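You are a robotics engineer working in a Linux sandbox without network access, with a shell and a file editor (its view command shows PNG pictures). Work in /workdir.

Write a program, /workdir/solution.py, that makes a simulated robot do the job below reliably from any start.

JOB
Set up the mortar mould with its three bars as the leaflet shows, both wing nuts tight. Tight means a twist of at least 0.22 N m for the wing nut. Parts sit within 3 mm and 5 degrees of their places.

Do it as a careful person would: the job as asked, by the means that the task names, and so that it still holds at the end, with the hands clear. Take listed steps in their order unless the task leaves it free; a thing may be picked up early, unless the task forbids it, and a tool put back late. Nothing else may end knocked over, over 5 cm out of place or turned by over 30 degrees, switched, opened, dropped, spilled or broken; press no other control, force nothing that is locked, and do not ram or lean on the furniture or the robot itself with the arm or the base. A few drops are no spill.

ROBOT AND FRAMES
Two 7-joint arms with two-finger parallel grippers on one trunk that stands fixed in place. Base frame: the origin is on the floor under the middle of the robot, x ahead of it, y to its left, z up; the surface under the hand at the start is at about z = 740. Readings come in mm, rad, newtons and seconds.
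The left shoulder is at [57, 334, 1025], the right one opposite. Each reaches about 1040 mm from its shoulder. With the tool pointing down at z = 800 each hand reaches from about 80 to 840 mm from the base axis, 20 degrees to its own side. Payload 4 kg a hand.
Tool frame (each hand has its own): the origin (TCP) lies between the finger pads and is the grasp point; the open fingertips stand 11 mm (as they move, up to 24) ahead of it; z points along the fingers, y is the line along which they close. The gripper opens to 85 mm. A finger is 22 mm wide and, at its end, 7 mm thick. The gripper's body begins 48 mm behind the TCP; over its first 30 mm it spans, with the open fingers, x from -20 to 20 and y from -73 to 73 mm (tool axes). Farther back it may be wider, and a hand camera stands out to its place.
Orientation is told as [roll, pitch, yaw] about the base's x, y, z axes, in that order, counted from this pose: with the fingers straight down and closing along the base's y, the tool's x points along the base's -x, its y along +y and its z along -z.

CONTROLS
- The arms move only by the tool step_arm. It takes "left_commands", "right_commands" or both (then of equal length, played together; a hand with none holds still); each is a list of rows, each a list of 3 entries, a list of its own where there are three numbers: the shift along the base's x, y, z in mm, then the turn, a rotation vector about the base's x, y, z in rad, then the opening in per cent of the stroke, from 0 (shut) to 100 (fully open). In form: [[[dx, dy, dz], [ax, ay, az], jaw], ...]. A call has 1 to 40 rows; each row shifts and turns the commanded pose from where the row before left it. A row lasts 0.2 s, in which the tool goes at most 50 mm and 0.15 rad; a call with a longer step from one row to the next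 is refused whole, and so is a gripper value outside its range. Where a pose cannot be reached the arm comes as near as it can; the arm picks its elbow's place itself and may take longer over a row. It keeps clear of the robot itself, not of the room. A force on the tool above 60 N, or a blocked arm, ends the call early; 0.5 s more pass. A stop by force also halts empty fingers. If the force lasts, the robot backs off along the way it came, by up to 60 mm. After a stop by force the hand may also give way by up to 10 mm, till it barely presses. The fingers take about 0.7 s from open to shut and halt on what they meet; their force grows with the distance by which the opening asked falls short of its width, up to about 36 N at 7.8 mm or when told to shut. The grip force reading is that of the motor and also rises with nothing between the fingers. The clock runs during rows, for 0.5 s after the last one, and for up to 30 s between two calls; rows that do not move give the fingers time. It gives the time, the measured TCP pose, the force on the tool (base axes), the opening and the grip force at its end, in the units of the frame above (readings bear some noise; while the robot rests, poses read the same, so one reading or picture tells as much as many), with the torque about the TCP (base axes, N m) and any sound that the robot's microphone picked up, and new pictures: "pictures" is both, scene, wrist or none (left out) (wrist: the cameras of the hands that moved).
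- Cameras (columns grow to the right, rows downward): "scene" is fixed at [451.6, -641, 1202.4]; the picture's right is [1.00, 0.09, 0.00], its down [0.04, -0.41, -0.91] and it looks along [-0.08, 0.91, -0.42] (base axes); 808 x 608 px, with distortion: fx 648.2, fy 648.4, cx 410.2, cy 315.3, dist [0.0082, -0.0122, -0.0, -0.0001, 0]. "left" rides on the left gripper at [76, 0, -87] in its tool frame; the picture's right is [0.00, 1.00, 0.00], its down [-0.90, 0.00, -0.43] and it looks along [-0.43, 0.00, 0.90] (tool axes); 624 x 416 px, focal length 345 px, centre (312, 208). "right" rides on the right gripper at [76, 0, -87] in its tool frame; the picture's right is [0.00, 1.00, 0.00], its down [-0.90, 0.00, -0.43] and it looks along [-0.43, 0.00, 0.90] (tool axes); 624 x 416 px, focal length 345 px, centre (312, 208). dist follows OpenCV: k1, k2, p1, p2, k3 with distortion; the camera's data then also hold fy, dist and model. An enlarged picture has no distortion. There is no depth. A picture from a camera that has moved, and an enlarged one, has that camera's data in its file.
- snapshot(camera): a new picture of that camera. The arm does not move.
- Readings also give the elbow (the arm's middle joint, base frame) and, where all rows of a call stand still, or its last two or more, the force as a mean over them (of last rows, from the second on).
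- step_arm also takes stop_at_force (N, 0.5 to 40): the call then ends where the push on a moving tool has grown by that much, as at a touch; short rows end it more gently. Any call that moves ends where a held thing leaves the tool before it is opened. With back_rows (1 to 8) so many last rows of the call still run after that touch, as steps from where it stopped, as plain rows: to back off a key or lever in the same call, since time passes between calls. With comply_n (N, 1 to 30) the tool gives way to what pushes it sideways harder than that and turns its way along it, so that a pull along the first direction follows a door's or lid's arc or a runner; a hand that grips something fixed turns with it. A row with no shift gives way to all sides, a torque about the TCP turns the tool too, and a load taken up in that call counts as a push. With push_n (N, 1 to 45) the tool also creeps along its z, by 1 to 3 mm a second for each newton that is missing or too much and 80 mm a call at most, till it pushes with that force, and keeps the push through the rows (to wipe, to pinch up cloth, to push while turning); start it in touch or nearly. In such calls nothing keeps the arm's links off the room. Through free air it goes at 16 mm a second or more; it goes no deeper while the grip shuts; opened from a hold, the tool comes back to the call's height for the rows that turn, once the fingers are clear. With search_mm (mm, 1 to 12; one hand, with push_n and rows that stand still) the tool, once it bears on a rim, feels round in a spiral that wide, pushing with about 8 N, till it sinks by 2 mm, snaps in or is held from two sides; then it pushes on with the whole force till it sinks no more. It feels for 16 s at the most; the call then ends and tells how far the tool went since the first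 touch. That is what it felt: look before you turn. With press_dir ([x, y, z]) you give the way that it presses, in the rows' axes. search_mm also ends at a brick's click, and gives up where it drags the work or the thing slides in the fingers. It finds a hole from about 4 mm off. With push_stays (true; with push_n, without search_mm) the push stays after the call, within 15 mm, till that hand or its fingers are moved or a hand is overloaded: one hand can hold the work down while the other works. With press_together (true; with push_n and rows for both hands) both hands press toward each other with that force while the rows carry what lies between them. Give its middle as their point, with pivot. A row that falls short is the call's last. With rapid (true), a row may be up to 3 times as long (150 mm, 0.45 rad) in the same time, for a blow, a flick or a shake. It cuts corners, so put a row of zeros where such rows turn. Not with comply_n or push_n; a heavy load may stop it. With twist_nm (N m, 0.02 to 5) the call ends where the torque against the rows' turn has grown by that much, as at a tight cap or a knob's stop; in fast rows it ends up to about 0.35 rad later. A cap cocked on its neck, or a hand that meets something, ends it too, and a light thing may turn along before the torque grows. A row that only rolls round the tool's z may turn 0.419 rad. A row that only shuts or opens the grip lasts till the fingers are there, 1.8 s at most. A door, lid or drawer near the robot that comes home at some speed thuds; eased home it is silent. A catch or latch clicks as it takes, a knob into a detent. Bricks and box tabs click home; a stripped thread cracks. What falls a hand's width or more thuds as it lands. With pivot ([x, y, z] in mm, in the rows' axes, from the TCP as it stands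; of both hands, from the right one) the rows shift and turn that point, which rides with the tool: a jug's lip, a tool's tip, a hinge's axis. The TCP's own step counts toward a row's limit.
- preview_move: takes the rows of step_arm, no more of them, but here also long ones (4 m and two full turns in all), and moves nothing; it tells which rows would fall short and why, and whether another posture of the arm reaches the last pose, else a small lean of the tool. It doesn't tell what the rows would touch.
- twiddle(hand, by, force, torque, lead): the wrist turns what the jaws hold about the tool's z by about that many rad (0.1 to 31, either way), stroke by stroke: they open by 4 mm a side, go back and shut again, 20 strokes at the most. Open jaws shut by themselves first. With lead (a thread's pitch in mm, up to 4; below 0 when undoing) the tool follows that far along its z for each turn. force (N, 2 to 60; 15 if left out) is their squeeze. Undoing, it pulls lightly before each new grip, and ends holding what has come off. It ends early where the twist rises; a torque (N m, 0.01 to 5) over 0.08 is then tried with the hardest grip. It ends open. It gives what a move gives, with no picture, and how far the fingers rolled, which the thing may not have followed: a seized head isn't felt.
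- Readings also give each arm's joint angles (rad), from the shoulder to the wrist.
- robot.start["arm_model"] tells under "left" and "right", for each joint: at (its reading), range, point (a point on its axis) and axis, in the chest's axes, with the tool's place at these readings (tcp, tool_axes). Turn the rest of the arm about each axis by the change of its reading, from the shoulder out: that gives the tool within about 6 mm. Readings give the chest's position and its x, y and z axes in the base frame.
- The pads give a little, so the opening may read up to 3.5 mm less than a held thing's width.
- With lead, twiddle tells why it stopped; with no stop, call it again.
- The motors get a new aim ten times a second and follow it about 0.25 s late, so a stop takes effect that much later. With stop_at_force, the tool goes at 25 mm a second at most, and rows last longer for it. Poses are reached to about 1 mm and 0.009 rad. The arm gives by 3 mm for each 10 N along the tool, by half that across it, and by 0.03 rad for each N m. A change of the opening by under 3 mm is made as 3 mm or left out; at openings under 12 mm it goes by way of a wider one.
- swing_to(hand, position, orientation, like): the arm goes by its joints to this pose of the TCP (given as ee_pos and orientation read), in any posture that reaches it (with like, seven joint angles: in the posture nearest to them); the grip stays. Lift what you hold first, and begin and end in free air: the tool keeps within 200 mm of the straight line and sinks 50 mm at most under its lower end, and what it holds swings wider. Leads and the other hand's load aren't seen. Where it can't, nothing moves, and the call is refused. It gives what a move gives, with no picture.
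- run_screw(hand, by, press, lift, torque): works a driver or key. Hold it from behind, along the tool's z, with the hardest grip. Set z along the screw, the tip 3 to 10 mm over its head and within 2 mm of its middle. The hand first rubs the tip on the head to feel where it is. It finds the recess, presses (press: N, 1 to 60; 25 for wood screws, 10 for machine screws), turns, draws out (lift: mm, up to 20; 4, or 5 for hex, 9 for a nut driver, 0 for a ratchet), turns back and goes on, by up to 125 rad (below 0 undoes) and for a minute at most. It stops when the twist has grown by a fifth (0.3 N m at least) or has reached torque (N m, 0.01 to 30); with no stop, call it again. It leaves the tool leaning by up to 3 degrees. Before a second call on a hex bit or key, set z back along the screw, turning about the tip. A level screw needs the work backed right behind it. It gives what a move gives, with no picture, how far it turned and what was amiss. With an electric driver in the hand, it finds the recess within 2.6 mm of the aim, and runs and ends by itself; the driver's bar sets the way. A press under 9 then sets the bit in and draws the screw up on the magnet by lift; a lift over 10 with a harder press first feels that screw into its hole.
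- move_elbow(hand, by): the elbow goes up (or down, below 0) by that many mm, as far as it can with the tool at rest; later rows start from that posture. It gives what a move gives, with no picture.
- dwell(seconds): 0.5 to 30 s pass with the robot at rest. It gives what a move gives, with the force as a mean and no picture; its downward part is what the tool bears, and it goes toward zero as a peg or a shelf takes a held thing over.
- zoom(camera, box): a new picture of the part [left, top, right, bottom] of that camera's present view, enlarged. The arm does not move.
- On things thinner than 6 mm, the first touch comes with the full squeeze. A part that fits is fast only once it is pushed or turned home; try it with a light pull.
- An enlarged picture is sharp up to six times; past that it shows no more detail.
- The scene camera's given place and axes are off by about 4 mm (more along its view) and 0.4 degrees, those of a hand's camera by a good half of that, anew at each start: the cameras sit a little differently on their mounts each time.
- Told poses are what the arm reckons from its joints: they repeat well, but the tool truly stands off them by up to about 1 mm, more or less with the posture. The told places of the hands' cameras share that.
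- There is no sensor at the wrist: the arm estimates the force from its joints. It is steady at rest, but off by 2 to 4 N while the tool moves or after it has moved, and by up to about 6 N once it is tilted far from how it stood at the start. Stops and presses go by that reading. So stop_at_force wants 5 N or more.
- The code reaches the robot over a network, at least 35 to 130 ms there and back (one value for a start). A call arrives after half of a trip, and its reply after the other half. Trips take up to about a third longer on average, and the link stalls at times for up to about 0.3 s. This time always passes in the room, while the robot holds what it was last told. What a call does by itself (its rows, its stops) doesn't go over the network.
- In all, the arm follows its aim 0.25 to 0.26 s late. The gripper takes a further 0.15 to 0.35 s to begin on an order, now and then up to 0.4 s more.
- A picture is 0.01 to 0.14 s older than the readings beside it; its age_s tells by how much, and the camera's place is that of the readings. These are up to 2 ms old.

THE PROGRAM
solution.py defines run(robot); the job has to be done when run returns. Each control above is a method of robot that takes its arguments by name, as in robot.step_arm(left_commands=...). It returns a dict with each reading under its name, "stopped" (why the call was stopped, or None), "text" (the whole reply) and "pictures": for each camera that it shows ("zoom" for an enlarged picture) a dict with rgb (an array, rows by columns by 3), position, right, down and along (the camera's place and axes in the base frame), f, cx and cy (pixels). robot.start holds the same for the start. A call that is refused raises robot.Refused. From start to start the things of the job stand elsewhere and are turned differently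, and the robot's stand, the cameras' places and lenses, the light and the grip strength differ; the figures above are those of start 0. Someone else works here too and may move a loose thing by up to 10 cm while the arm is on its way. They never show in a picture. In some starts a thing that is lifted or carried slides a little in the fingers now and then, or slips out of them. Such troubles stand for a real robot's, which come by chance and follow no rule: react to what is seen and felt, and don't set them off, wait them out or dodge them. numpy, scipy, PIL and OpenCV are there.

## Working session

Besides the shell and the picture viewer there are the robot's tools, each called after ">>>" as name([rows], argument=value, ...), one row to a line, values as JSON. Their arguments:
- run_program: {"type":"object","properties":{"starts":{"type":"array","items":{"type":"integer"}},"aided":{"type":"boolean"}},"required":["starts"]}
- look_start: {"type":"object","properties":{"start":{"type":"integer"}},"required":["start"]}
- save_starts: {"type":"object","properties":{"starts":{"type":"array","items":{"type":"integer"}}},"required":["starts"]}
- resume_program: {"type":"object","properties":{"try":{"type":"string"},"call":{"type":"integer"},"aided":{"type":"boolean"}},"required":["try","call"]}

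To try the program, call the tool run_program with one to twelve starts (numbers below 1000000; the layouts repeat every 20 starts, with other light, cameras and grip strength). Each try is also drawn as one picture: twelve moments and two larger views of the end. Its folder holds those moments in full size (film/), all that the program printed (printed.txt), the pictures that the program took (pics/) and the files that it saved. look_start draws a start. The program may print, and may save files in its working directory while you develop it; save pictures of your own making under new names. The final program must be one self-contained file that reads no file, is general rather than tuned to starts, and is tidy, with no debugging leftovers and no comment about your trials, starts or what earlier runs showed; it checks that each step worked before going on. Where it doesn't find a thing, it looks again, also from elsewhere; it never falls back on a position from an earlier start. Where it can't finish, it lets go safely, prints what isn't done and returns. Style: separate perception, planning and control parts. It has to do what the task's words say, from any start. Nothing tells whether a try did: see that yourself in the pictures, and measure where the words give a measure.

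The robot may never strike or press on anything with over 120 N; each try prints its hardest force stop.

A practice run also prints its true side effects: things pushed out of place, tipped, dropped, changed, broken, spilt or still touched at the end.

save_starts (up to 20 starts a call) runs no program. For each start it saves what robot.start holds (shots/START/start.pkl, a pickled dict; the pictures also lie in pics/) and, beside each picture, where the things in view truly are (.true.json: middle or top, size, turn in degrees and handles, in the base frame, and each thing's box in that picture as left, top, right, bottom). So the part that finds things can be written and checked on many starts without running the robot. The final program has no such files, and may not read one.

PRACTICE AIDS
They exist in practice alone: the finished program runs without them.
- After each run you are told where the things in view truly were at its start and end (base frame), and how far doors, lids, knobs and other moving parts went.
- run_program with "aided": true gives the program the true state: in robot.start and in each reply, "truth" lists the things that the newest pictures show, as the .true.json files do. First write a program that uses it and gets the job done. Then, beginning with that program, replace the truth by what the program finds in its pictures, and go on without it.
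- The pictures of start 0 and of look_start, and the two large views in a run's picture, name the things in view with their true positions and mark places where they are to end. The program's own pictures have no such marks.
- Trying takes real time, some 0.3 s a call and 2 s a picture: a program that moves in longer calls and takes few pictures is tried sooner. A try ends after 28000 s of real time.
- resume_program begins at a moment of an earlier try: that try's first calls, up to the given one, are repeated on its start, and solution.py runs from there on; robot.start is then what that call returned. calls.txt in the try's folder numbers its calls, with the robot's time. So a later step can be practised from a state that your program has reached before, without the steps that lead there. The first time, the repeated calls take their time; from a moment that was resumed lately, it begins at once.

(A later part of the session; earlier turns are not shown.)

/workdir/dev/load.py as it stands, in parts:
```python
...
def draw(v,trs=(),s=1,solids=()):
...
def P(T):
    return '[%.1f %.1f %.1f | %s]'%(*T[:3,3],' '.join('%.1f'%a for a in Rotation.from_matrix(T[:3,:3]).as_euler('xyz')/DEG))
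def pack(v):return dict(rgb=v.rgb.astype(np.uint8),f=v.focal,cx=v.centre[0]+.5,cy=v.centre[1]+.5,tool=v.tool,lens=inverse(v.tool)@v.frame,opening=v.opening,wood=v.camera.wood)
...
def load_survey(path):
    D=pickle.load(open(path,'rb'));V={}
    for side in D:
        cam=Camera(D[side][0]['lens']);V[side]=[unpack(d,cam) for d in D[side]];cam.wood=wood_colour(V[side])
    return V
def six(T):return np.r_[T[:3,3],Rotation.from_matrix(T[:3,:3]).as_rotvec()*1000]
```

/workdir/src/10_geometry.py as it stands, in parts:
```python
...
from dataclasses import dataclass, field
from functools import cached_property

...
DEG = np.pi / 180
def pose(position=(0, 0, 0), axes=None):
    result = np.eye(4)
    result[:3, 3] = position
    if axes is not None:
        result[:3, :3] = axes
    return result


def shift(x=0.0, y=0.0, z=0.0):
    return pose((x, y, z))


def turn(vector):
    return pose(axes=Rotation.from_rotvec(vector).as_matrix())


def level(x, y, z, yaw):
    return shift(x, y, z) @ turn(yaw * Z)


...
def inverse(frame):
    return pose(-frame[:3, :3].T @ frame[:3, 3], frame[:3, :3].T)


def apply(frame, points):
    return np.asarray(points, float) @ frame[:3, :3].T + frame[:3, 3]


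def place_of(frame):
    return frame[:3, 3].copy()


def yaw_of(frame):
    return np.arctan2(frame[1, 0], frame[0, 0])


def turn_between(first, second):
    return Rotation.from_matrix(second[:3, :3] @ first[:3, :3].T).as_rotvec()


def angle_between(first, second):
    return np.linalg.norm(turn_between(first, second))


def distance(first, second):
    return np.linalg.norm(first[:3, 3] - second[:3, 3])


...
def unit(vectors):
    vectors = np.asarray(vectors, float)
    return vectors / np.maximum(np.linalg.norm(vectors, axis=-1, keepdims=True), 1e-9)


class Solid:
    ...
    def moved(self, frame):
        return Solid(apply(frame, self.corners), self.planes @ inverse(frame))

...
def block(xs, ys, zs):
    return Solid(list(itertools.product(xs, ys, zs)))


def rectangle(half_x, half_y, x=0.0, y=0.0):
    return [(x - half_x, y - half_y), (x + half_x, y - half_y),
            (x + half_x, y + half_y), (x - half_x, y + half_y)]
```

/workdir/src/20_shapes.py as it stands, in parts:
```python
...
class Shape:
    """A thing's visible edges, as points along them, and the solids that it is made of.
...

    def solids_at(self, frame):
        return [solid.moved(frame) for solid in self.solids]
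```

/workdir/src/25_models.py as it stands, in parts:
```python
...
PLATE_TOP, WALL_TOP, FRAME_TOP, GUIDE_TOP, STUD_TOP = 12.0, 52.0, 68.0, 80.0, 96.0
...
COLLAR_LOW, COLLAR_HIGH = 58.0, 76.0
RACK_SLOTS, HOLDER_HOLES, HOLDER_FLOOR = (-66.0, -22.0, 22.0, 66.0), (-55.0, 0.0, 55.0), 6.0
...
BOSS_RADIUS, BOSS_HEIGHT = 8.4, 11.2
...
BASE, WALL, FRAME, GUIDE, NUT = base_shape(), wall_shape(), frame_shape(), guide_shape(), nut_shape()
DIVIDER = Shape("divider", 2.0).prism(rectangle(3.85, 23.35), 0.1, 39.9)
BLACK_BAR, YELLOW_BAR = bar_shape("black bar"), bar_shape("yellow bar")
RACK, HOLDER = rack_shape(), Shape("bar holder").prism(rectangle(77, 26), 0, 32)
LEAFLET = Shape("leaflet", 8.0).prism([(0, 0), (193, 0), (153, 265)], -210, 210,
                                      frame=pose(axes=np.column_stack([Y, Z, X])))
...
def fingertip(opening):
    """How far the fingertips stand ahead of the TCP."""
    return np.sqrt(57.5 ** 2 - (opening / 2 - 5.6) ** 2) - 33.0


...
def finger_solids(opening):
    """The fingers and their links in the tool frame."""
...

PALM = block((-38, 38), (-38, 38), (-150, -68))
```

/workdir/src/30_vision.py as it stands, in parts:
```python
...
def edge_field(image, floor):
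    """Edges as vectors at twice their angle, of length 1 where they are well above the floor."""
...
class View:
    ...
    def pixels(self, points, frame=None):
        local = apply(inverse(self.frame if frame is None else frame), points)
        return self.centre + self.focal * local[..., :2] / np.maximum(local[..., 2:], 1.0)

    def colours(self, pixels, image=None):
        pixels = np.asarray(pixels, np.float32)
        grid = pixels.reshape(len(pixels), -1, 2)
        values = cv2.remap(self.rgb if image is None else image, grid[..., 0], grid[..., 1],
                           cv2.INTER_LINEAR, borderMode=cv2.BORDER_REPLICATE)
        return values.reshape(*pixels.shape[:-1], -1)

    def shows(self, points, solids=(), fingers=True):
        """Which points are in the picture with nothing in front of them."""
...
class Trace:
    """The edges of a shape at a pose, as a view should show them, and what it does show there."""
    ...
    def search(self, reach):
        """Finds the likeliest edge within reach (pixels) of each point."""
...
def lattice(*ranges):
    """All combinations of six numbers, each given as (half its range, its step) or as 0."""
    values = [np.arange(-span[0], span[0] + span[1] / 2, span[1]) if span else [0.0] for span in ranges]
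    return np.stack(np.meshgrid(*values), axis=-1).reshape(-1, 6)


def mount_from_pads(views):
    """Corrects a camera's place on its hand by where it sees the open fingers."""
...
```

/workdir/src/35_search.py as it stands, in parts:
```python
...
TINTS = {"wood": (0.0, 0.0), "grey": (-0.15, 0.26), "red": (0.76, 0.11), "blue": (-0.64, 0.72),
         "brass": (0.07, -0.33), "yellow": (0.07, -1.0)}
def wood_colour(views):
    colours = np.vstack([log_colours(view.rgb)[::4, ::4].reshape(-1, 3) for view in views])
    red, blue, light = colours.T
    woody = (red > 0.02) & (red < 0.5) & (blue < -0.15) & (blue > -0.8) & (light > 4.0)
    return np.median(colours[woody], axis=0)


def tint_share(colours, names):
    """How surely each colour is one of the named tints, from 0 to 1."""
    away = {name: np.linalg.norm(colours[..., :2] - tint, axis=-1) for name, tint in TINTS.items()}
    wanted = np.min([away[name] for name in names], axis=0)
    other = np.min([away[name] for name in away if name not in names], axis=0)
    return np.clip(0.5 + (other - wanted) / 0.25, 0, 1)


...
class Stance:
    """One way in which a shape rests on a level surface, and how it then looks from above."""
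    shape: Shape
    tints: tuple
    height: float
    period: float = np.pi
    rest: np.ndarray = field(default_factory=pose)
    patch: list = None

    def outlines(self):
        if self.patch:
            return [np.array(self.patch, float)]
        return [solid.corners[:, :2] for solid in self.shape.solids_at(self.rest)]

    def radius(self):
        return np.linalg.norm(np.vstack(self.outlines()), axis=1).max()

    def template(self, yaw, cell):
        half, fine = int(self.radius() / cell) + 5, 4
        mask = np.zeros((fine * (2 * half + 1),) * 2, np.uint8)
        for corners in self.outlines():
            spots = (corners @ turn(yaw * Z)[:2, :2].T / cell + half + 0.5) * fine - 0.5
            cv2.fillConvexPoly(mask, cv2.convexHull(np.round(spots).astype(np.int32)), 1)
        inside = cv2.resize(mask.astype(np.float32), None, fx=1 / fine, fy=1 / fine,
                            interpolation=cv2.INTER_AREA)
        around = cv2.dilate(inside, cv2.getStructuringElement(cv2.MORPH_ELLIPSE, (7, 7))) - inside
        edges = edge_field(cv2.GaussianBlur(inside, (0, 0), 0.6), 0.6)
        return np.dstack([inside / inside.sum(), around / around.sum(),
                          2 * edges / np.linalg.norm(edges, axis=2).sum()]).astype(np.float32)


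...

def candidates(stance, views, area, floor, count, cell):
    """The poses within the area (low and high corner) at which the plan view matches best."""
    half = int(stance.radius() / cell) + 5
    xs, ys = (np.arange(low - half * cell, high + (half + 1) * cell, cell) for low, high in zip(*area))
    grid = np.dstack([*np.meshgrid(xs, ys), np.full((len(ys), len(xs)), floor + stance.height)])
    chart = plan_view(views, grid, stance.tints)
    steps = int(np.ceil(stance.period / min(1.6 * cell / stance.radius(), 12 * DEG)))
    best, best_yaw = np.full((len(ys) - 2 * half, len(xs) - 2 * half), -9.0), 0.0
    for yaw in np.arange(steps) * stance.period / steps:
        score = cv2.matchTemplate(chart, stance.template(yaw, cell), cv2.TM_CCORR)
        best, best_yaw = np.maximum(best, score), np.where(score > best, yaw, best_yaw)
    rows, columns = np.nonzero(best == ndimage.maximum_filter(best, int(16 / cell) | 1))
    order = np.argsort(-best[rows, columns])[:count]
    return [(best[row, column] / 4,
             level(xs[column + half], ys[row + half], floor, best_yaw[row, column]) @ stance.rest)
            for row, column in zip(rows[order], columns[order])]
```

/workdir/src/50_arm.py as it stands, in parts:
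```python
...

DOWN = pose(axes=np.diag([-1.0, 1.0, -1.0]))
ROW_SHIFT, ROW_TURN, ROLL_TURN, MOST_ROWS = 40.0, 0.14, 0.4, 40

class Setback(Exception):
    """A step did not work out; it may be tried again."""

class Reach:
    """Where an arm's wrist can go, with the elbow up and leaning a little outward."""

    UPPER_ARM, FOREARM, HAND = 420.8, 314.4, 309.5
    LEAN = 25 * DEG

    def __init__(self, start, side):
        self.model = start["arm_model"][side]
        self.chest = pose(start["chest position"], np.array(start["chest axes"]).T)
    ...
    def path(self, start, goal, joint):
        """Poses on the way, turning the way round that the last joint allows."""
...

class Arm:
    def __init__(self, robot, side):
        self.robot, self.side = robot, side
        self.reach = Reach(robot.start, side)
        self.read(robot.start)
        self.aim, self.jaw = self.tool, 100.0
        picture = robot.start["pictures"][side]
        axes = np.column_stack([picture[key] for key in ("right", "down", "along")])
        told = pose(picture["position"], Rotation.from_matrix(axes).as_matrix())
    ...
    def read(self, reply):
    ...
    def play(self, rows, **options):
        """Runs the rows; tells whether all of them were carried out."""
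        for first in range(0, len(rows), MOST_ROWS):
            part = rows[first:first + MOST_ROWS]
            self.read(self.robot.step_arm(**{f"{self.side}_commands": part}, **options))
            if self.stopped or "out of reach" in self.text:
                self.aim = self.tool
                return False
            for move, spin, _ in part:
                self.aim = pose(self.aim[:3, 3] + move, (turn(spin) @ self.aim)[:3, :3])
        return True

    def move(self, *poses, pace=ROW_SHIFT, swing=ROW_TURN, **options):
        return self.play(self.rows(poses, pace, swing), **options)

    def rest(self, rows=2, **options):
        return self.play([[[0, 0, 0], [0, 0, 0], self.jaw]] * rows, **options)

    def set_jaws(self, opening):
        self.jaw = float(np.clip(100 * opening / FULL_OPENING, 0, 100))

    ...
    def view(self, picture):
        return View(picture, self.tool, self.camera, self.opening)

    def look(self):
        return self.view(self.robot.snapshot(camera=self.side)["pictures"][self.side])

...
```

View /workdir/pics/a.png

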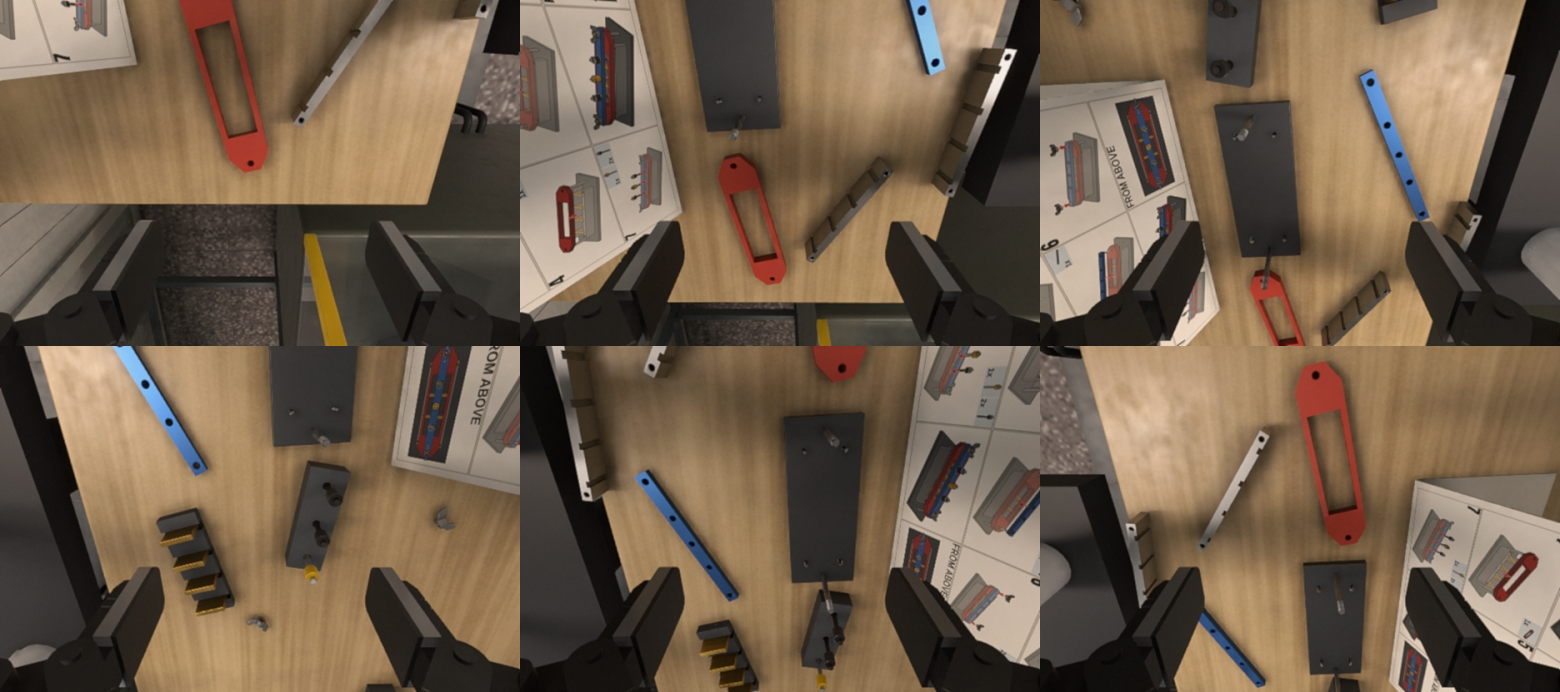

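```bash
cd /workdir; python3 - <<'E'
p='src/20_shapes.py';s=open(p).read()
s=s.replace('''    def solids_at(self, frame):
        return [solid.moved(frame) for solid in self.solids]
''','''    def solids_at(self, frame):
        return [solid.moved(frame) for solid in self.solids]

    def join(self, other, frame):
        """Takes in another shape that stands at that pose."""
        edges = other.edges @ frame[:3, :3].T
        edges[:, 0] += frame[:3, 3]
        self.edges = np.concatenate([self.edges, edges])
        self.tags = np.concatenate([self.tags, other.tags])
        self.flanks += [(apply(frame, ends), radii, tag) for ends, radii, tag in other.flanks]
        self.solids += other.solids_at(frame)
        return self

    @cached_property
    def skin(self):
        """Points on the surface, close enough to each other to test for collisions."""
        points = [self.edges[::2, 0]] + [solid.corners for solid in self.solids]
        for ends, radii, _ in self.flanks:
            rings = np.linspace(*ends, 2 + int(np.linalg.norm(ends[1] - ends[0]) / 6))
            spokes = np.linalg.svd((ends[1] - ends[0])[None])[2][1:]
            points += [rings + side * radii[0] * spoke for spoke in spokes for side in (-1, 1)]
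        return np.vstack(points)
''')
open(p,'w').write(s)
p='src/25_models.py';s=open(p).read()
s=s.replace('''PALM = block((-38, 38), (-38, 38), (-150, -68))
''','''PALM = block((-38, 38), (-38, 38), (-150, -68))
WRIST_SOLIDS = [PALM, block((-46, 46), (-46, 46), (-350, -150)),
                block((30, 102), (-24, 24), (-130, -70)), block((0, 85), (-48, 48), (-215, -155))]
''')
open(p,'w').write(s)
p='src/35_search.py';s=open(p).read()
s=s.replace('''    away = {name: np.linalg.norm(colours[..., :2] - tint, axis=-1) for name, tint in TINTS.items()}
''','''    if names == ("white",):
        return tint_share(colours, ("grey",)) * np.clip(1 + 4 * colours[..., 2], 0, 1)
    away = {name: np.linalg.norm(colours[..., :2] - tint, axis=-1) for name, tint in TINTS.items()}
''')
s=s.replace('''    patch: list = None
''','''    cell: float = 2.5
    patch: list = None
''').replace('def template(self, yaw, cell):\n        half, fine = int(self.radius() / cell) + 5, 4','def template(self, yaw):\n        cell = self.cell\n        half, fine = int(self.radius() / cell) + 5, 4')
s=s.replace('def candidates(stance, views, area, floor, count, cell):','def candidates(stance, views, area, floor, count):').replace('''matches best."""
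    half = int(stance.radius() / cell) + 5''','''matches best."""
    cell = stance.cell
    half = int(stance.radius() / cell) + 5''').replace('stance.template(yaw, cell)','stance.template(yaw)')
open(p,'w').write(s)
E
cat > src/40_bench.py <<'E'


# ======================================================================================
# Perception: what stands where
# ======================================================================================

ON_SIDE = turn(90 * DEG * X)
GREY = ("grey",)
STANCES = {
    "mould base": [Stance(BASE, GREY, PLATE_TOP)],
    "wall": [Stance(WALL, GREY, 40.0)],
    "hopper frame": [Stance(FRAME, ("red",), 16.0)],
    "bar guide": [Stance(GUIDE, ("blue",), 12.0)],
    "divider holder": [Stance(RACK, ("grey", "brass"), 18.0)],
    "bar holder": [Stance(HOLDER, ("grey", "yellow"), 32.0)],
    "wing nut": [Stance(NUT, GREY, 9.0, 2 * np.pi, shift(0, 10.6, BOSS_RADIUS) @ ON_SIDE, 2.0)],
    "leaflet": [Stance(LEAFLET, ("white",), 0.0, 2 * np.pi, shift(y=-25), 5.0, rectangle(210, 25))],
}
COUNTS = {"wall": 2, "wing nut": 2}
WORK_AREA = ((180.0, -480.0), (950.0, 720.0))


@dataclass(eq=False)
class Thing:
    """seat is its pose in the mould base's frame once it is built in."""
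    shape: Shape
    frame: np.ndarray
    seat: np.ndarray = None
    holder: "Thing" = None

    @property
    def name(self):
        return self.shape.name

    def solids(self):
        return self.shape.solids_at(self.frame)

    def skin(self):
        return apply(self.frame, self.shape.skin)

    def middle(self):
        return self.skin().mean(axis=0)


def overlap(first, second):
    """Whether two things would take up the same room."""
    def inside(one, other):
        points = np.vstack([one.skin(), one.middle()])
        return any(solid.gap(points).min() < -2.0 for solid in other.solids())
    return inside(first, second) or inside(second, first)


class Bench:
    """The things on the table, as far as they have been seen."""

    SURE = 0.24

    def __init__(self):
        self.table, self.things = 740.0, []

    def named(self, *names):
        return [thing for thing in self.things if thing.name in names]

    @property
    def base(self):
        return self.named("mould base")[0]

    def solids(self, *without):
        return [solid for thing in self.things if thing not in without for solid in thing.solids()]

    def missing(self):
        return [name for name in STANCES if len(self.named(name)) < COUNTS.get(name, 1)]

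    def sightings(self, stances, views, area, count=6):
        """Likely places of a thing with how well they bear out, the best first."""
        found = []
        for stance in stances:
            for score, frame in candidates(stance, views, area, self.table, count):
                spread = ON_TABLE * (3 if stance.patch else 1)
                fitted = fit(stance.shape, frame, views, spread, reaches=(2.5 * stance.cell, 3, 2))
                found.append((score * fitted.support, Thing(stance.shape, fitted.frame)))
        return sorted(found, key=lambda pair: -pair[0])

    def take_stock(self, views):
        """Adds what the views show of the things that are still missing."""
        found = [pair for name in self.missing()
                 for pair in self.sightings(STANCES[name][:1], views, WORK_AREA, 8)]
        for merit, thing in sorted(found, key=lambda pair: -pair[0]):
            if (merit > self.SURE * (0.5 if thing.name == "leaflet" else 1) and thing.name in self.missing()
                    and not any(overlap(thing, other) for other in self.things)):
                self.things.append(thing)
                thing.merit = merit

    def fill_holders(self, views):
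        """Adds the dividers and bars, which stand in their holders."""
        rack, holder = self.named("divider holder")[0], self.named("bar holder")[0]
        self.things += [Thing(DIVIDER, rack.frame @ shift(x, 0, HOLDER_FLOOR), holder=rack)
                        for x in RACK_SLOTS]
        frames = [holder.frame @ shift(x, 0, HOLDER_FLOOR) for x in HOLDER_HOLES]
        collars = np.array([apply(frame, (0, 0, COLLAR_LOW + 6)) for frame in frames])
        yellow = sum(view.shows(collars) * tint_share(view.colours(view.pixels(collars), view.tints),
                                                      ("yellow", "brass")) for view in views)
        self.things += [Thing(YELLOW_BAR if share == yellow.max() else BLACK_BAR, frame, holder=holder)
                        for frame, share in zip(frames, yellow)]
E
cat > /tmp/a.py <<'E'
exec(open('/workdir/dev/load.py').read())
for s in map(int,sys.argv[1:]):
    VV=load_survey(f'runs/009_start{s}/survey.pkl');V=VV['left']+VV['right']
    for side in VV:mount_from_pads(VV[side])
    B=Bench();t=time.time();B.take_stock(V);print(s,'%.0f s'%(time.time()-t),B.missing(),[(t.name,round(t.merit,2),*t.frame[:2,3].astype(int).tolist(),int(yaw_of(t.frame)/DEG)) for t in B.things])
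    B.fill_holders(V);print([(t.name,int(t.frame[1,3])) for t in B.named('yellow bar','black bar')])
    print([[round(m,2),*t.frame[:2,3].astype(int).tolist(),int(yaw_of(t.frame)/DEG)] for m,t in B.sightings(STANCES['leaflet'],V,WORK_AREA)])
E
python3 /tmp/a.py 3 6 13 17 | sed 's/np.float..//g'
```

```text
3 26 s ['leaflet'] [('bar guide', (0.71), 567, -241, 83), ('hopper frame', (0.65), 658, 163, 94), ('wall', (0.59), 634, 410, 38), ('mould base', (0.59), 500, 176, 106), ('divider holder', (0.54), 480, -148, 90), ('wing nut', (0.49), 693, -23, -143), ('wall', (0.44), 388, 90, 93), ('bar holder', (0.41), 675, -215, 72), ('wing nut', (0.39), 837, -195, -117)]
[('yellow bar', -268), ('black bar', -215), ('black bar', -163)]
[[(0.1), 873, 138, 75], [(0.09), 863, 104, 75], [(0.08), 858, 85, 75], [(0.08), 878, 154, 75], [(0.07), 854, 65, 75], [(0.06), 848, 45, 76]]
6 25 s [] [('bar guide', (0.71), 465, -10, 90), ('hopper frame', (0.7), 605, 355, 89), ('mould base', (0.6), 548, 29, 92), ('wall', (0.56), 381, 109, 62), ('wall', (0.49), 475, 413, 94), ('divider holder', (0.48), 407, -271, 70), ('bar holder', (0.48), 594, -220, 76), ('wing nut', (0.42), 680, -208, -98), ('wing nut', (0.35), 648, 17, 36), ('leaflet', (0.35), 712, -5, -92)]
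[('yellow bar', -273), ('black bar', -220), ('black bar', -166)]
[[(0.35), 712, -5, -92], [(0.18), 271, 381, 89], [(0.08), 220, 350, -90], [(0.08), 219, 296, -90], [(0.08), 219, 260, -90], [(0.08), 219, 325, -90]]
13 25 s [] [('hopper frame', (0.66), 520, 496, 103), ('mould base', (0.55), 537, 211, 93), ('bar guide', (0.54), 343, 153, 117), ('bar holder', (0.47), 554, -20, 80), ('wall', (0.41), 385, 462, 58), ('wing nut', (0.38), 735, -34, 125), ('wing nut', (0.35), 480, -223, -32), ('divider holder', (0.33), 380, -103, 105), ('wall', (0.29), 238, 330, 83), ('leaflet', (0.13), 778, 273, 94)]
[('yellow bar', -74), ('black bar', -20), ('black bar', 33)]
[[(0.13), 778, 273, 94], [(0.09), 696, 270, 92], [(0.09), 782, 171, 91], [(0.08), 213, 251, 92], [(0.08), 701, 200, 92], [(0.05), 167, 316, -90]]
17 26 s [] [('bar guide', (0.69), 401, 86, 83), ('hopper frame', (0.59), 705, 461, 100), ('mould base', (0.57), 630, 155, 177), ('wall', (0.5), 479, 359, 84), ('divider holder', (0.45), 580, -39, 90), ('wing nut', (0.43), 458, 52, 170), ('wing nut', (0.43), 446, -151, 20), ('bar holder', (0.42), 692, -55, 66), ('wall', (0.41), 425, 494, 87), ('leaflet', (0.35), 811, 174, -81)]
[('yellow bar', -106), ('black bar', -55), ('black bar', -5)]
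[[(0.35), 811, 174, -81], [(0.23), 819, 123, -81], [(0.1), 247, 330, 90], [(0.08), 850, 244, 99], [(0.07), 204, 260, -90], [(0.07), 205, 281, -91]]
```

```bash
cd /workdir; python3 - <<'E'
p='src/35_search.py';s=open(p).read()
a=s.index('@dataclass(eq=False)\nclass Stance');s=s[:a]+'''def footprint(outlines, yaw, cell, half):
    """The share of each cell of a square grid that the turned convex outlines cover."""
    fine = 4
    mask = np.zeros((fine * (2 * half + 1),) * 2, np.uint8)
    for corners in outlines:
        spots = (np.array(corners) @ turn(yaw * Z)[:2, :2].T / cell + half + 0.5) * fine - 0.5
        cv2.fillConvexPoly(mask, cv2.convexHull(np.round(spots).astype(np.int32)), 1)
    return cv2.resize(mask.astype(np.float32), None, fx=1 / fine, fy=1 / fine,
                      interpolation=cv2.INTER_AREA)


@dataclass(eq=False)
class Stance:
    """One way in which a shape rests on a level surface, and how it then looks from above."""
    shape: Shape
    tints: tuple
    height: float
    period: float = np.pi
    rest: np.ndarray = field(default_factory=pose)
    cell: float = 2.5

    @cached_property
    def outlines(self):
        return [solid.corners[:, :2] for solid in self.shape.solids_at(self.rest)]

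    @cached_property
    def radius(self):
        return np.linalg.norm(np.vstack(self.outlines), axis=1).max()

    def chart(self, views, grid):
        return plan_view(views, grid, self.tints)

    def template(self, yaw, half):
        inside = footprint(self.outlines, yaw, self.cell, half)
        around = cv2.dilate(inside, cv2.getStructuringElement(cv2.MORPH_ELLIPSE, (7, 7))) - inside
        edges = edge_field(cv2.GaussianBlur(inside, (0, 0), 0.6), 0.6)
        return np.dstack([inside / inside.sum(), around / around.sum(),
                          2 * edges / np.linalg.norm(edges, axis=2).sum()]).astype(np.float32) / 4


class BoardStance(Stance):
    """The leaning leaflet is told by the white margin at its foot, with wood in front of it."""

    outlines, apron = [rectangle(210, 8, y=10)], [rectangle(210, 8, y=-10)]

    def chart(self, views, grid):
        return np.dstack([plan_view(views, grid, tints)[..., 0] for tints in (self.tints, ("wood",))])

    def template(self, yaw, half):
        strips = np.dstack([footprint(part, yaw, self.cell, half) for part in (self.outlines, self.apron)])
        return strips / strips.sum()


def plan_view(views, grid, tints):
    """For points of a level plane: whether all views show the tints there, whether some view
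    shows something else, and the edges on which the views agree."""
    points = grid.reshape(-1, 3)
    count, share, other = np.zeros((3, *grid.shape[:2]), np.float32)
    edges = np.zeros((*grid.shape[:2], 2), np.float32)
    for view in views:
        seen = view.shows(points).reshape(count.shape)
        if not seen.any():
            continue
        colours = view.colours(view.pixels(grid), view.tints)
        here = tint_share(colours, tints)
        count += seen
        share += seen * here
        other = np.maximum(other, seen * (1 - here))
        edges += ndimage.binary_erosion(seen)[..., None] * edge_field(colours * (1, 1, 0.5), 0.15)
    votes = np.maximum(count, 1)
    return np.dstack([(2 * share - count) / votes, (2 * other - 1) * (count > 0),
                      edges / votes[..., None]]).astype(np.float32)


def level_grid(area, height, cell, border=0):
    xs, ys = (np.arange(low - border * cell, high + (border + 1) * cell, cell) for low, high in zip(*area))
    return np.dstack([*np.meshgrid(xs, ys), np.full((len(ys), len(xs)), height)])


def candidates(stance, views, area, floor, count):
    """The poses within the area (low and high corner) that match the plan view best."""
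    half = int(stance.radius / stance.cell) + 5
    grid = level_grid(area, floor + stance.height, stance.cell, half)
    chart, grid = stance.chart(views, grid), grid[half:-half, half:-half]
    steps = int(np.ceil(stance.period / min(1.6 * stance.cell / stance.radius, 12 * DEG)))
    best, best_yaw = np.full(grid.shape[:2], -9.0), 0.0
    for yaw in np.arange(steps) * stance.period / steps:
        score = cv2.matchTemplate(chart, stance.template(yaw, half), cv2.TM_CCORR)
        best, best_yaw = np.maximum(best, score), np.where(score > best, yaw, best_yaw)
    peaks = best == ndimage.maximum_filter(best, int(16 / stance.cell) | 1)
    return [(best[peaks][index], level(*grid[peaks][index, :2], floor, best_yaw[peaks][index]) @ stance.rest)
            for index in np.argsort(-best[peaks])[:count]]
'''
open(p,'w').write(s)
p='src/40_bench.py';s=open(p).read()
s=s.replace('''    "leaflet": [Stance(LEAFLET, ("white",), 0.0, 2 * np.pi, shift(y=-25), 5.0, rectangle(210, 25))],
}''','''}
BOARD = BoardStance(LEAFLET, ("white",), 0.0, 2 * np.pi, cell=5.0)''')
s=s.replace('''                spread = ON_TABLE * (3 if stance.patch else 1)
                fitted = fit(stance.shape, frame, views, spread, reaches=(2.5 * stance.cell, 3, 2))
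''','''                fitted = fit(stance.shape, frame, views)
''').replace('''            if (merit > self.SURE * (0.5 if thing.name == "leaflet" else 1) and thing.name in self.missing()''','''            if (merit > self.SURE and thing.name in self.missing()''')
open(p,'w').write(s)
E
cat > /tmp/a.py <<'E'
exec(open('/workdir/dev/load.py').read())
for s in map(int,sys.argv[1:]):
    VV=load_survey(f'runs/009_start{s}/survey.pkl');V=VV['left']+VV['right']
    for side in VV:mount_from_pads(VV[side])
    t=time.time();print([[round(m,2),*T[:2,3].astype(int).tolist(),int(yaw_of(T)/DEG)] for m,T in candidates(BOARD,V,WORK_AREA,740,5)],time.time()-t)
E
python3 /tmp/a.py 3 6 13 17 | sed 's/np.float..//g'
```

```text
[[(0.92), 820, 125, -104], [(0.91), 815, 110, -104], [(0.88), 825, 145, -104], [(0.85), 810, 90, -104], [(0.83), 830, 165, -104]] 1.5428783893585205
[[(0.89), 710, -10, -93], [(0.87), 715, 10, -93], [(0.32), 880, -300, -26], [(0.3), 875, -450, -69], [(0.29), 880, -460, -69]] 1.5384535789489746
[[(0.91), 645, 265, -86], [(0.29), 885, 235, 69], [(0.29), 890, 250, 69], [(0.29), 880, 225, 69], [(0.29), 930, 590, 69]] 1.5896944999694824
[[(0.86), 810, 180, -82], [(0.83), 815, 155, -82], [(0.8), 805, 210, -82], [(0.77), 820, 125, -80], [(0.73), 800, 245, -82]] 1.6178174018859863
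```

```bash
cd /workdir; python3 - <<'E'
p='src/50_arm.py';s=open(p).read()
a=s.index('class Reach:');b=s.index('class Arm:')
reach=s[a:b];s=s[:a]+s[b:]
s=s.replace('DOWN = pose(axes=np.diag([-1.0, 1.0, -1.0]))\n','')
open('src/60_arm.py','w').write(s)
import os;os.remove(p)
open('src/50_planning.py','w').write('''

# ======================================================================================
# Planning: reach, clearance, routes and grips
# ======================================================================================

DOWN = pose(axes=np.diag([-1.0, 1.0, -1.0]))


def raised(frame, height):
    return shift(z=height) @ frame


'''+reach.rstrip()+'''

    def eased(self, tool):
        """The pose, moved sideways as far as it takes to bring it well within reach."""
        way = tool[:3, 3] - self.HAND * tool[:3, 2] - self.shoulder
        span = np.clip(np.linalg.norm(way), 300.0, 712.0)
        outward = np.sqrt(max(span ** 2 - way[2] ** 2, 0.0)) - np.linalg.norm(way[:2])
        return pose(outward * unit(way * (1, 1, 0))) @ tool


@lru_cache(maxsize=None)
def hand_solids(opening):
    """The hand's bodies, each with the berth that it is to be given."""
    return ([(solid, 0.0) for solid in finger_solids(opening)]
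            + [(solid, 6.0) for solid in WRIST_SOLIDS])


class Room:
    """The free room above the table, between the given things."""

    def __init__(self, table, things):
        self.table = table
        self.points = np.vstack([thing.skin() for thing in things])
        self.big = [solid for thing in things for solid in thing.solids()
                    if np.ptp(solid.corners, axis=0)[:2].min() > 40]

    def gap(self, frame, bodies):
        points, least = apply(inverse(frame), self.points), 60.0
        for solid, berth in bodies:
            low, high = solid.corners.min(axis=0) - 30, solid.corners.max(axis=0) + 30
            near = points[np.all((points > low) & (points < high), axis=1)]
            corners = apply(frame, solid.corners)
            gaps = [solid.gap(near).min(initial=60.0), corners[:, 2].min() - self.table,
                    *(big.gap(corners).min() for big in self.big)]
            least = min(least, min(gaps) - berth)
        return least

    def clearance(self, tool, opening, load=()):
        """How far the hand, with its load (solids in the tool frame), is from touching anything."""
        return self.gap(tool, hand_solids(round(opening)) + [(solid, 0.0) for solid in load])


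def in_steps(poses, step=25.0):
    """The poses with others between them."""
    result = []
    for start, goal in zip(poses, poses[1:]):
        count = 1 + int(max(distance(start, goal), 140 * angle_between(start, goal)) / step)
        for part in np.arange(1, count + 1) / count:
            result.append(pose(place_of(start) + part * (place_of(goal) - place_of(start)),
                               (turn(part * turn_between(start, goal)) @ start)[:3, :3]))
    return result


def route(reach, start, goal, joint, room, opening, load=()):
    """Up, across and down, as low as leaves everything a good berth. None if there is no such way."""
    top = max(start[2, 3], goal[2, 3])
    for rise in (0, 15, 30, 50, 75, 100, 130, 170, 220, 280):
        first, last = (reach.eased(raised(end, top + rise - end[2, 3])) for end in (start, goal))
        across = [first] + [reach.eased(tool) for tool in reach.path(first, last, joint)]
        if all(room.clearance(tool, opening, load) > 12 for tool in in_steps(across)):
            return [raised(start, min(20.0, first[2, 3] - start[2, 3])), *across,
                    raised(goal, min(20.0, last[2, 3] - goal[2, 3])), goal]
    return None


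@dataclass
class Grip:
    """hold is the tool's pose in the thing's frame; the jaws come and go at the opening."""
    hold: np.ndarray
    width: float
    opening: float
    cost: float


def pinch(centre, yaw, tilt, width, floor):
    """The tool round the centre, closing across the yaw, leaning by the tilt about the line that
    it closes along, and as deep as brings the pads' lowest corner to the height floor."""
    tool = level(*centre, yaw) @ DOWN @ turn(tilt * Y)
    corner = centre[2] + fingertip(width) * tool[2, 2] - 11.0 * abs(tool[2, 0])
    return tool @ shift(z=(floor - corner) / tool[2, 2])


def top_grips(width, height, floor, yaws, offsets=(0,), tilts=(0, 10, 20, 30), spare=16.0):
    return [Grip(pinch((side * offset, 0, height), yaw * DEG, lean * tilt * DEG, width, floor),
                 width, width + spare, offset / 40 + tilt / 25)
            for yaw in yaws for offset in offsets for side in ((-1, 1) if offset else (1,))
            for tilt in tilts for lean in ((-1, 1) if tilt else (1,))]


GRIPS = {
    "wall": top_grips(12.0, 28, 15, (0, 180), (0, 20, 40)),
    "divider": top_grips(8.0, 33, 25, (90, 270), tilts=(0, 10, 20)),
    "hopper frame": top_grips(56.0, 10, 4, (0, 180), (0, 20, 40)),
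    "bar guide": top_grips(18.0, 8, 3, (0, 180), (0, 20, 40)),
    "wing nut": top_grips(2 * BOSS_RADIUS, 8, 3, (0, 180), tilts=(0,), spare=14.0),
    "black bar": top_grips(17.0, 68, 61, range(0, 360, 30)),
    "yellow bar": top_grips(17.0, 68, 61, range(0, 360, 30)),
}


@dataclass
class Transfer:
    """Which hand takes a thing with which grip, and to which of the poses it may end in."""
    side: str
    grip: Grip
    goal: int
    cost: float


def plan_transfer(reaches, thing, grips, goals, room, lift, entry):
    """The easiest way to take the thing up by lift and to set it down from entry above a goal."""
    def strain(side, tool, height):
        return max(reaches[side].strain(raised(tool, up)) for up in (0, height))

    def clearance(tool, grip):
        return min(room.clearance(raised(tool, up), opening)
                   for up, opening in ((0, grip.width), (0, grip.opening), (20, grip.opening)))

    options = []
    for side, grip in itertools.product(reaches, grips):
        taking = strain(side, thing.frame @ grip.hold, lift)
        for index, goal in enumerate(goals if taking < 1 else ()):
            setting = strain(side, goal @ grip.hold, entry)
            if setting < 1:
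                options.append(Transfer(side, grip, index, grip.cost + 2 * (taking ** 2 + setting ** 2)))
    best = None
    for option in sorted(options, key=lambda option: option.cost):
        if best and best.cost <= option.cost:
            break
        least = min(clearance(frame @ option.grip.hold, option.grip)
                    for frame in (thing.frame, goals[option.goal]))
        option.cost += max(0.0, 2.4 - least)
        if least > 0.8 and (best is None or option.cost < best.cost):
            best = option
    return best
''')
p='src/10_geometry.py';s=open(p).read()
s=s.replace('import cached_property','import cached_property, lru_cache')
open(p,'w').write(s)
E
cat > src/70_job.py <<'E'


# ======================================================================================
# Control: the job
# ======================================================================================

STATIONS = {
    "right": [(570, -70, 270), (570, -280, 270), (400, -330, 90), (400, -110, 90)],
    "left": [(400, 520, 90), (400, 310, 90), (400, 100, 90), (570, 140, 270), (570, 350, 270),
             (570, 560, 270)],
}
PARKED = {"left": level(400, 560, 1060, 180 * DEG) @ DOWN, "right": level(400, -560, 1060, 180 * DEG) @ DOWN}
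SURVEY_HEIGHT = 1040.0
IN_HAND = np.array([3.0, 0.3, 2.0, 0.004, 0.05, 0.004])
NEARBY = np.array([2.0, 2.0, 0.6, 0.002, 0.002, 0.02])
LOOSE = np.array([1.5, 1.5, 0.5, 0.02, 0.02, 0.03])


class Job:
    def __init__(self, robot):
        self.arms = {side: Arm(robot, side) for side in ("left", "right")}
        self.bench = Bench()

    def room(self, *without):
        return Room(self.bench.table, [thing for thing in self.bench.things if thing not in without])

    def fly(self, arm, goal):
        if not arm.move(*arm.reach.path(arm.aim, goal, arm.joints[6])):
            raise Setback(f"the {arm.side} arm did not get there")

    def survey(self):
        views = []
        self.fly(self.arms["left"], level(400, 520, SURVEY_HEIGHT, 90 * DEG) @ DOWN)
        for side, stations in STATIONS.items():
            arm, own = self.arms[side], []
            for x, y, yaw in stations:
                self.fly(arm, level(x, y, SURVEY_HEIGHT, yaw * DEG) @ DOWN)
                own.append(arm.look())
            if side == "right":
                self.fly(arm, PARKED[side])
            arm.camera.wood = wood_colour(own)
            mount_from_pads(own)
            views += own
        self.bench.take_stock(views)
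        score, frame = candidates(BOARD, views, WORK_AREA, self.bench.table, 1)[0]
        if score > 0.4:
            self.bench.things.append(Thing(LEAFLET, frame))
        self.bench.fill_holders(views)
        return views

    def travel(self, arm, goal, load=None):
        other = self.arms["right" if arm.side == "left" else "left"]
        if distance(other.aim, PARKED[other.side]) > 150:
            self.travel_alone(other, PARKED[other.side])
        self.travel_alone(arm, goal, load)

    def travel_alone(self, arm, goal, load=None):
        carried = load.shape.solids_at(inverse(arm.hold)) if load else ()
        opening = max(arm.opening, arm.jaw * FULL_OPENING / 100)
        poses = route(arm.reach, arm.aim, goal, arm.joints[6], self.room(load), opening, carried)
        if poses is None or not arm.move(*poses):
            raise Setback(f"the {arm.side} arm found no way: {arm.stopped}")

    def pick(self, arm, thing, grip, lift):
        bench = self.bench
        room = self.room()
        hover = next(tool for up in range(70, 300, 15)
                     for tool in [arm.reach.eased(raised(thing.frame @ grip.hold, up))]
                     if room.clearance(tool, FULL_OPENING) > 14)
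        arm.set_jaws(FULL_OPENING)
        self.travel(arm, hover)
        spread = LOOSE if thing.holder else NEARBY
        for height in (np.ptp(thing.skin()[:, 2]) * 0 + 30, 0):
            found = fit(thing.shape, thing.frame, [arm.look()], spread, bench.solids(thing), reaches=(8, 4, 2))
            log("pick", thing.name, found, thing.frame)
            if found.support < 0.45:
                raise Setback(f"the {thing.name} is not where it was")
            thing.frame = found.frame
            arm.set_jaws(grip.opening)
            upright = level(*place_of(thing.frame), yaw_of(thing.frame))
            goal = raised(upright @ grip.hold, height)
            if not (arm.move(goal) if height else arm.move(goal, pace=5, stop_at_force=10)):
                raise Setback("touched on the way down")
        arm.grip(0)
        log("gripped", arm.opening, arm.squeeze, arm.force, arm.moment)
        if abs(arm.opening - grip.width + 1.5) > 3.5:
            raise Setback("missed")
        arm.hold = inverse(thing.frame) @ arm.tool
        local = inverse(arm.hold)
        arm.hold = inverse(shift(y=-local[1, 3]) @ local)
        arm.move(raised(arm.aim, lift), pace=8)
        log("lifted", arm.opening, arm.squeeze, arm.force, arm.moment, arm.stopped)

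    def measure_hold(self, arm, thing, view):
        expected = arm.tool @ inverse(arm.hold)
        found = fit(thing.shape, expected, [view], IN_HAND, axes=arm.tool @ shift(z=12), reaches=(4, 3, 2),
                    trials=lattice((4, 0.5), 0, (3, 1), 0, (0.06, 0.02), 0))
        log("hold", thing.name, found, expected)
        thing.frame = found.frame
        arm.hold = inverse(found.frame) @ arm.tool

    def measure_target(self, view, parts):
        base = self.bench.base
        shape = Shape("target")
        for part in parts:
            shape.join(part.shape, pose() if part is base else part.seat)
        found = fit(shape, base.frame, [view], NEARBY, self.bench.solids(*parts), reaches=(6, 3, 2))
        log("target", len(parts), found, base.frame)
        base.frame = found.frame
        for thing in self.bench.things:
            if thing.seat is not None:
                thing.frame = base.frame @ thing.seat

    def build_in(self, thing, seats, marks, lift, entry, depth):
        bench = self.bench
        plan = plan_transfer({side: arm.reach for side, arm in self.arms.items()}, thing, GRIPS[thing.name],
                             [raised(bench.base.frame @ seat, entry - depth) for seat in seats], self.room(thing), lift, depth + 15)
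        log("plan", thing.name, plan.side, plan.cost, P(plan.grip.hold))
        arm, seat = self.arms[plan.side], seats[plan.goal]
        self.pick(arm, thing, plan.grip, lift)
        above = lambda height: raised(bench.base.frame @ seat, height) @ arm.hold
        self.travel(arm, above(entry + 14), thing)
        for height in (entry + 3, entry + 3):
            view = arm.look()
            self.measure_hold(arm, thing, view)
            self.measure_target(view, marks)
            arm.move(above(height))
        for attempt in range(6):
            log("aimed", six(inverse(above(entry + 3)) @ arm.tool), arm.force)
            free = arm.move(above(entry - depth - (2 if depth == entry else 0)), pace=2, stop_at_force=8)
            left = (inverse(bench.base.frame @ seat) @ arm.tool @ inverse(arm.hold))[2, 3]
            log("down", free, left, arm.force, arm.moment, arm.stopped)
            if left < entry - depth + 2:
                break
            arm.rest(3, push_n=8, search_mm=3)
            left = (inverse(bench.base.frame @ seat) @ arm.tool @ inverse(arm.hold))[2, 3]
            log("search", left, six(inverse(above(left)) @ arm.tool), arm.force, arm.text[:600])
            arm.aim = arm.tool
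            raise Setback("blocked") if left > entry - 2 else None
        arm.grip(plan.grip.opening)
        thing.seat, thing.frame, thing.holder = seat, bench.base.frame @ seat, None
        arm.move(raised(arm.aim, 30))
        arm.set_jaws(FULL_OPENING)
        arm.move(arm.reach.eased(raised(arm.aim, 40)))
        found = fit(thing.shape, thing.frame, [arm.look()], LOOSE * (1, 1, 3, 1, 1, 1), bench.solids(thing))
        log("check", thing.name, found, thing.frame)
E
sed -i 's/            raise Setback("blocked") if left > entry - 2 else None/            if left > entry - 2:\n                raise Setback("blocked")/' src/70_job.py
cat > dev/harness.py <<'E'
exec(open('/workdir/dev/load.py').read())
import traceback
LOG=open('log.txt','a');STATE={'calls':0,'t':0,'n':0}
def fmt(a):
    if isinstance(a,Fit):return 'sup %.2f n%d'%(a.support,a.seen)
    if isinstance(a,(float,np.floating)):return '%.2f'%a
    return str(a)
def log(*a):
    a=list(a)
    for i,x in enumerate(a[:-1]):
        if isinstance(x,Fit) and isinstance(a[i+1],np.ndarray):a[i+1]='d%s +-%s'%(np.round(six(inverse(a[i+1])@x.frame),1),np.round(x.doubt*[1,1,1,1e3,1e3,1e3],1))
    print('%d %.0fs #%d'%(STATE['calls'],STATE['t'],STATE['n']),*map(fmt,a),file=LOG,flush=True)
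_fit=fit
def fit(shape,frame,views,*a,**k):
    f=_fit(shape,frame,views,*a,**k)
    if len(views)==1 and shape.name!='pads' and STATE.get('draw',True) and sys._getframe(1).f_code.co_name!='sightings':
        others=k.get('others',a[1] if len(a)>1 else ())
        STATE['n']+=1;os.makedirs('dbg',exist_ok=True)
        cv2.imwrite('dbg/%03d.jpg'%STATE['n'],draw(views[0],[Trace(views[0],shape,f.frame,others).search(2)],1.5))
        pickle.dump(dict(view=pack(views[0]),shape=shape.name,frame=frame,result=f.frame,others=[(s.corners,s.planes) for s in others]),open('dbg/%03d.pkl'%STATE['n'],'wb'))
    return f
class Proxy:
    def __init__(s,r):s.r=r;s.start=r.start;s.Refused=r.Refused
    def __getattr__(s,n):
        f=getattr(s.r,n)
        def g(**k):
            STATE['calls']+=1;out=f(**k);STATE['t']=out.get('time',STATE['t']);STATE['last']=out
            if out.get('stopped') or 'out of reach' in out.get('text',''):log('  !',n,out.get('stopped'),[l for l in out['text'].split('\n') if 'reach' in l])
            return out
        return g
SHAPES={s.name:s for s in(BASE,WALL,FRAME,GUIDE,NUT,DIVIDER,BLACK_BAR,YELLOW_BAR,RACK,HOLDER,LEAFLET)}
def save(job,tag):
    T=job.bench.things
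    d=dict(calls=STATE['calls'],start={k:v for k,v in job.start.items() if k!='truth'},bench={k:v for k,v in vars(job.bench).items() if k!='things'},
      things=[(t.name,t.frame,t.seat,T.index(t.holder) if t.holder else None) for t in T],
      arms={s:dict(aim=a.aim,jaw=a.jaw,lens=a.camera.lens,wood=a.camera.wood,hold=getattr(a,'hold',None)) for s,a in job.arms.items()})
    pickle.dump(d,open(f'ck_{tag}.pkl','wb'));log('checkpoint',tag)
def begin(robot,ck=None):
    r=Proxy(robot)
    if ck is None:
        job=Job(r);job.start=r.start;return job
    d=pickle.load(open(ck,'rb'));now=r.start;r.start=d['start'];job=Job(r);job.start=r.start;STATE['calls']=d['calls']
    vars(job.bench).update(d['bench']);T=job.bench.things=[Thing(SHAPES[n],f,s) for n,f,s,h in d['things']]
    for t,x in zip(T,d['things']):t.holder=None if x[3] is None else T[x[3]]
    for s,a in job.arms.items():
        x=d['arms'][s];a.aim,a.jaw,a.camera.lens,a.camera.wood,a.hold=x['aim'],x['jaw'],x['lens'],x['wood'],x['hold']
        a.rest(1)
    return job
E
cat > solution.py <<'E'
exec(open('/workdir/dev/harness.py').read())
def run(robot):
    job=begin(robot);b=job.bench
    try:
        views=job.survey();pickle.dump([pack(v) for v in views],open('survey.pkl','wb'))
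        log([(t.name,round(getattr(t,'merit',0),2)) for t in b.things]);save(job,'survey')
        for w,side in zip(b.named('wall'),(1,-1)):
            job.build_in(w,[level(0,side*26,12,np.pi*(side>0))],[b.base],15,12,12)
        save(job,'walls')
    except Exception:log(traceback.format_exc())
E
```

```text
(no output)
```

```bash
cd /workdir; python3 - <<'E'
p='src/40_bench.py';s=open(p).read()
s=s.replace('''class Bench:''','''def fit_either_way(shape, frame, *arguments, **options):
    """As fit; a wall, whose outline does not tell its grooved side, is also tried turned round."""
    frames = [frame, frame @ turn(np.pi * Z)] if shape is WALL else [frame]
    return max((fit(shape, frame, *arguments, **options) for frame in frames),
               key=lambda found: found.support)


class Bench:''').replace('fitted = fit(stance.shape, frame, views)','fitted = fit_either_way(stance.shape, frame, views)')
open(p,'w').write(s)
p='src/70_job.py';s=open(p).read()
s=s.replace('''            found = fit(thing.shape, thing.frame, [arm.look()], spread, bench.solids(thing), reaches=(8, 4, 2))
''','''            found = fit_either_way(thing.shape, thing.frame, [arm.look()], spread, bench.solids(thing), reaches=(8, 4, 2))
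''').replace('''            if found.support < 0.45:''','''            if found.support < 0.45 or angle_between(found.frame, thing.frame) > 1:''')
open(p,'w').write(s)
E
sed -i "s/!='sightings'/not in('sightings',)/" dev/harness.py
```

```text
(no output)
```

>>> run_program(starts=[0])

```text
start 0: the program ran to its end; ended at 69 s after 24 calls; force stops 0; side effects: none; picture: runs/010_start0/film.png
truly, at the start (base frame, mm): mould base middle [516.0, 250.0, 788.0], turned -84.0 degrees; grooved wall middle [373.0, 548.0, 760.0], turned -71.0 degrees; grooved wall middle [444.0, 570.0, 760.0], turned -94.0 degrees; brass divider middle [323.0, 109.0, 766.0], turned -89.0 degrees; brass divider middle [324.0, 65.0, 766.0], turned -89.0 degrees; brass divider middle [324.0, 21.0, 766.0], turned -89.0 degrees; brass divider middle [325.0, -23.0, 766.0], turned -89.0 degrees; red hopper frame middle [610.0, 574.0, 748.0], turned -88.0 degrees; blue bar guide middle [419.0, 248.0, 746.0], turned -90.0 degrees; black collared bar middle [595.0, -29.0, 788.0], turned -97.0 degrees; yellow collared bar middle [588.0, -83.0, 788.0], turned -97.0 degrees; black collared bar middle [602.0, 26.0, 788.0], turned -97.0 degrees; wing nut middle [391.0, 83.0, 748.0], turned 108.0 degrees; wing nut middle [370.0, -115.0, 748.0], turned -126.0 degrees; bar holder middle [595.0, -29.0, 756.0], turned -97.0 degrees; leaflet middle [825.0, 236.0, 873.0], turned -81.0 degrees
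truly, at the end (base frame, mm): mould base middle [516.0, 250.0, 788.0], turned -84.0 degrees; grooved wall middle [373.0, 548.0, 760.0], turned -71.0 degrees; grooved wall middle [444.0, 570.0, 760.0], turned -94.0 degrees; brass divider middle [323.0, 109.0, 766.0], turned -89.0 degrees; brass divider middle [324.0, 65.0, 766.0], turned -89.0 degrees; brass divider middle [324.0, 21.0, 766.0], turned -89.0 degrees; brass divider middle [325.0, -23.0, 766.0], turned -89.0 degrees; red hopper frame middle [610.0, 574.0, 748.0], turned -88.0 degrees; blue bar guide middle [419.0, 248.0, 746.0], turned -90.0 degrees; yellow collared bar middle [588.0, -83.0, 788.0], turned -97.0 degrees; wing nut middle [391.0, 83.0, 748.0], turned 108.0 degrees; wing nut middle [370.0, -115.0, 748.0], turned -126.0 degrees
```

```bash
cd /workdir; cat runs/010_start0/log.txt; ls runs/010_start0 runs/010_start0/dbg
```

```text
22 38s #0 [('hopper frame', np.float64(0.73)), ('bar guide', np.float64(0.71)), ('mould base', np.float64(0.61)), ('bar holder', np.float64(0.59)), ('wall', np.float64(0.56)), ('wall', np.float64(0.51)), ('wing nut', np.float64(0.49)), ('divider holder', np.float64(0.47)), ('wing nut', np.float64(0.41)), ('leaflet', 0), ('divider', 0), ('divider', 0), ('divider', 0), ('divider', 0), ('yellow bar', 0), ('black bar', 0), ('black bar', 0)]
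22 38s #0 checkpoint survey
22 38s #0 plan wall left 0.05 [0.0 0.0 39.5 | 180.0 0.0 180.0]
24 69s #0 Traceback (most recent call last):
  File "solution.py", line 8, in run
    job.build_in(w,[level(0,side*26,12,np.pi*(side>0))],[b.base],15,12,12)
    ~~~~~~~~~~~~^^^^^^^^^^^^^^^^^^^^^^^^^^^^^^^^^^^^^^^^^^^^^^^^^^^^^^^^^^
  File "/workdir/src/70_job.py", line 120, in build_in
    self.pick(arm, thing, plan.grip, lift)
    ~~~~~~~~~^^^^^^^^^^^^^^^^^^^^^^^^^^^^^
  File "/workdir/src/70_job.py", line 74, in pick
    found = fit_either_way(thing.shape, thing.frame, [arm.look()], spread, bench.solids(thing), reaches=(8, 4, 2))
  File "/workdir/src/40_bench.py", line 56, in fit_either_way
    return max((fit(shape, frame, *arguments, **options) for frame in frames),
               key=lambda found: found.support)
  File "/workdir/src/40_bench.py", line 56, in <genexpr>
    return max((fit(shape, frame, *arguments, **options) for frame in frames),
                ~~~^^^^^^^^^^^^^^^^^^^^^^^^^^^^^^^^^^^^^
  File "<string>", line 16, in fit
AttributeError: 'code' object has no attribute 'co_namenot'. Did you mean: 'co_name'?

runs/010_start0:
calls.txt
ck_survey.pkl
film
film.png
log.txt
pics
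printed.txt
solution.py
survey.pklls: cannot access 'runs/010_start0/dbg': No such file or directory
```

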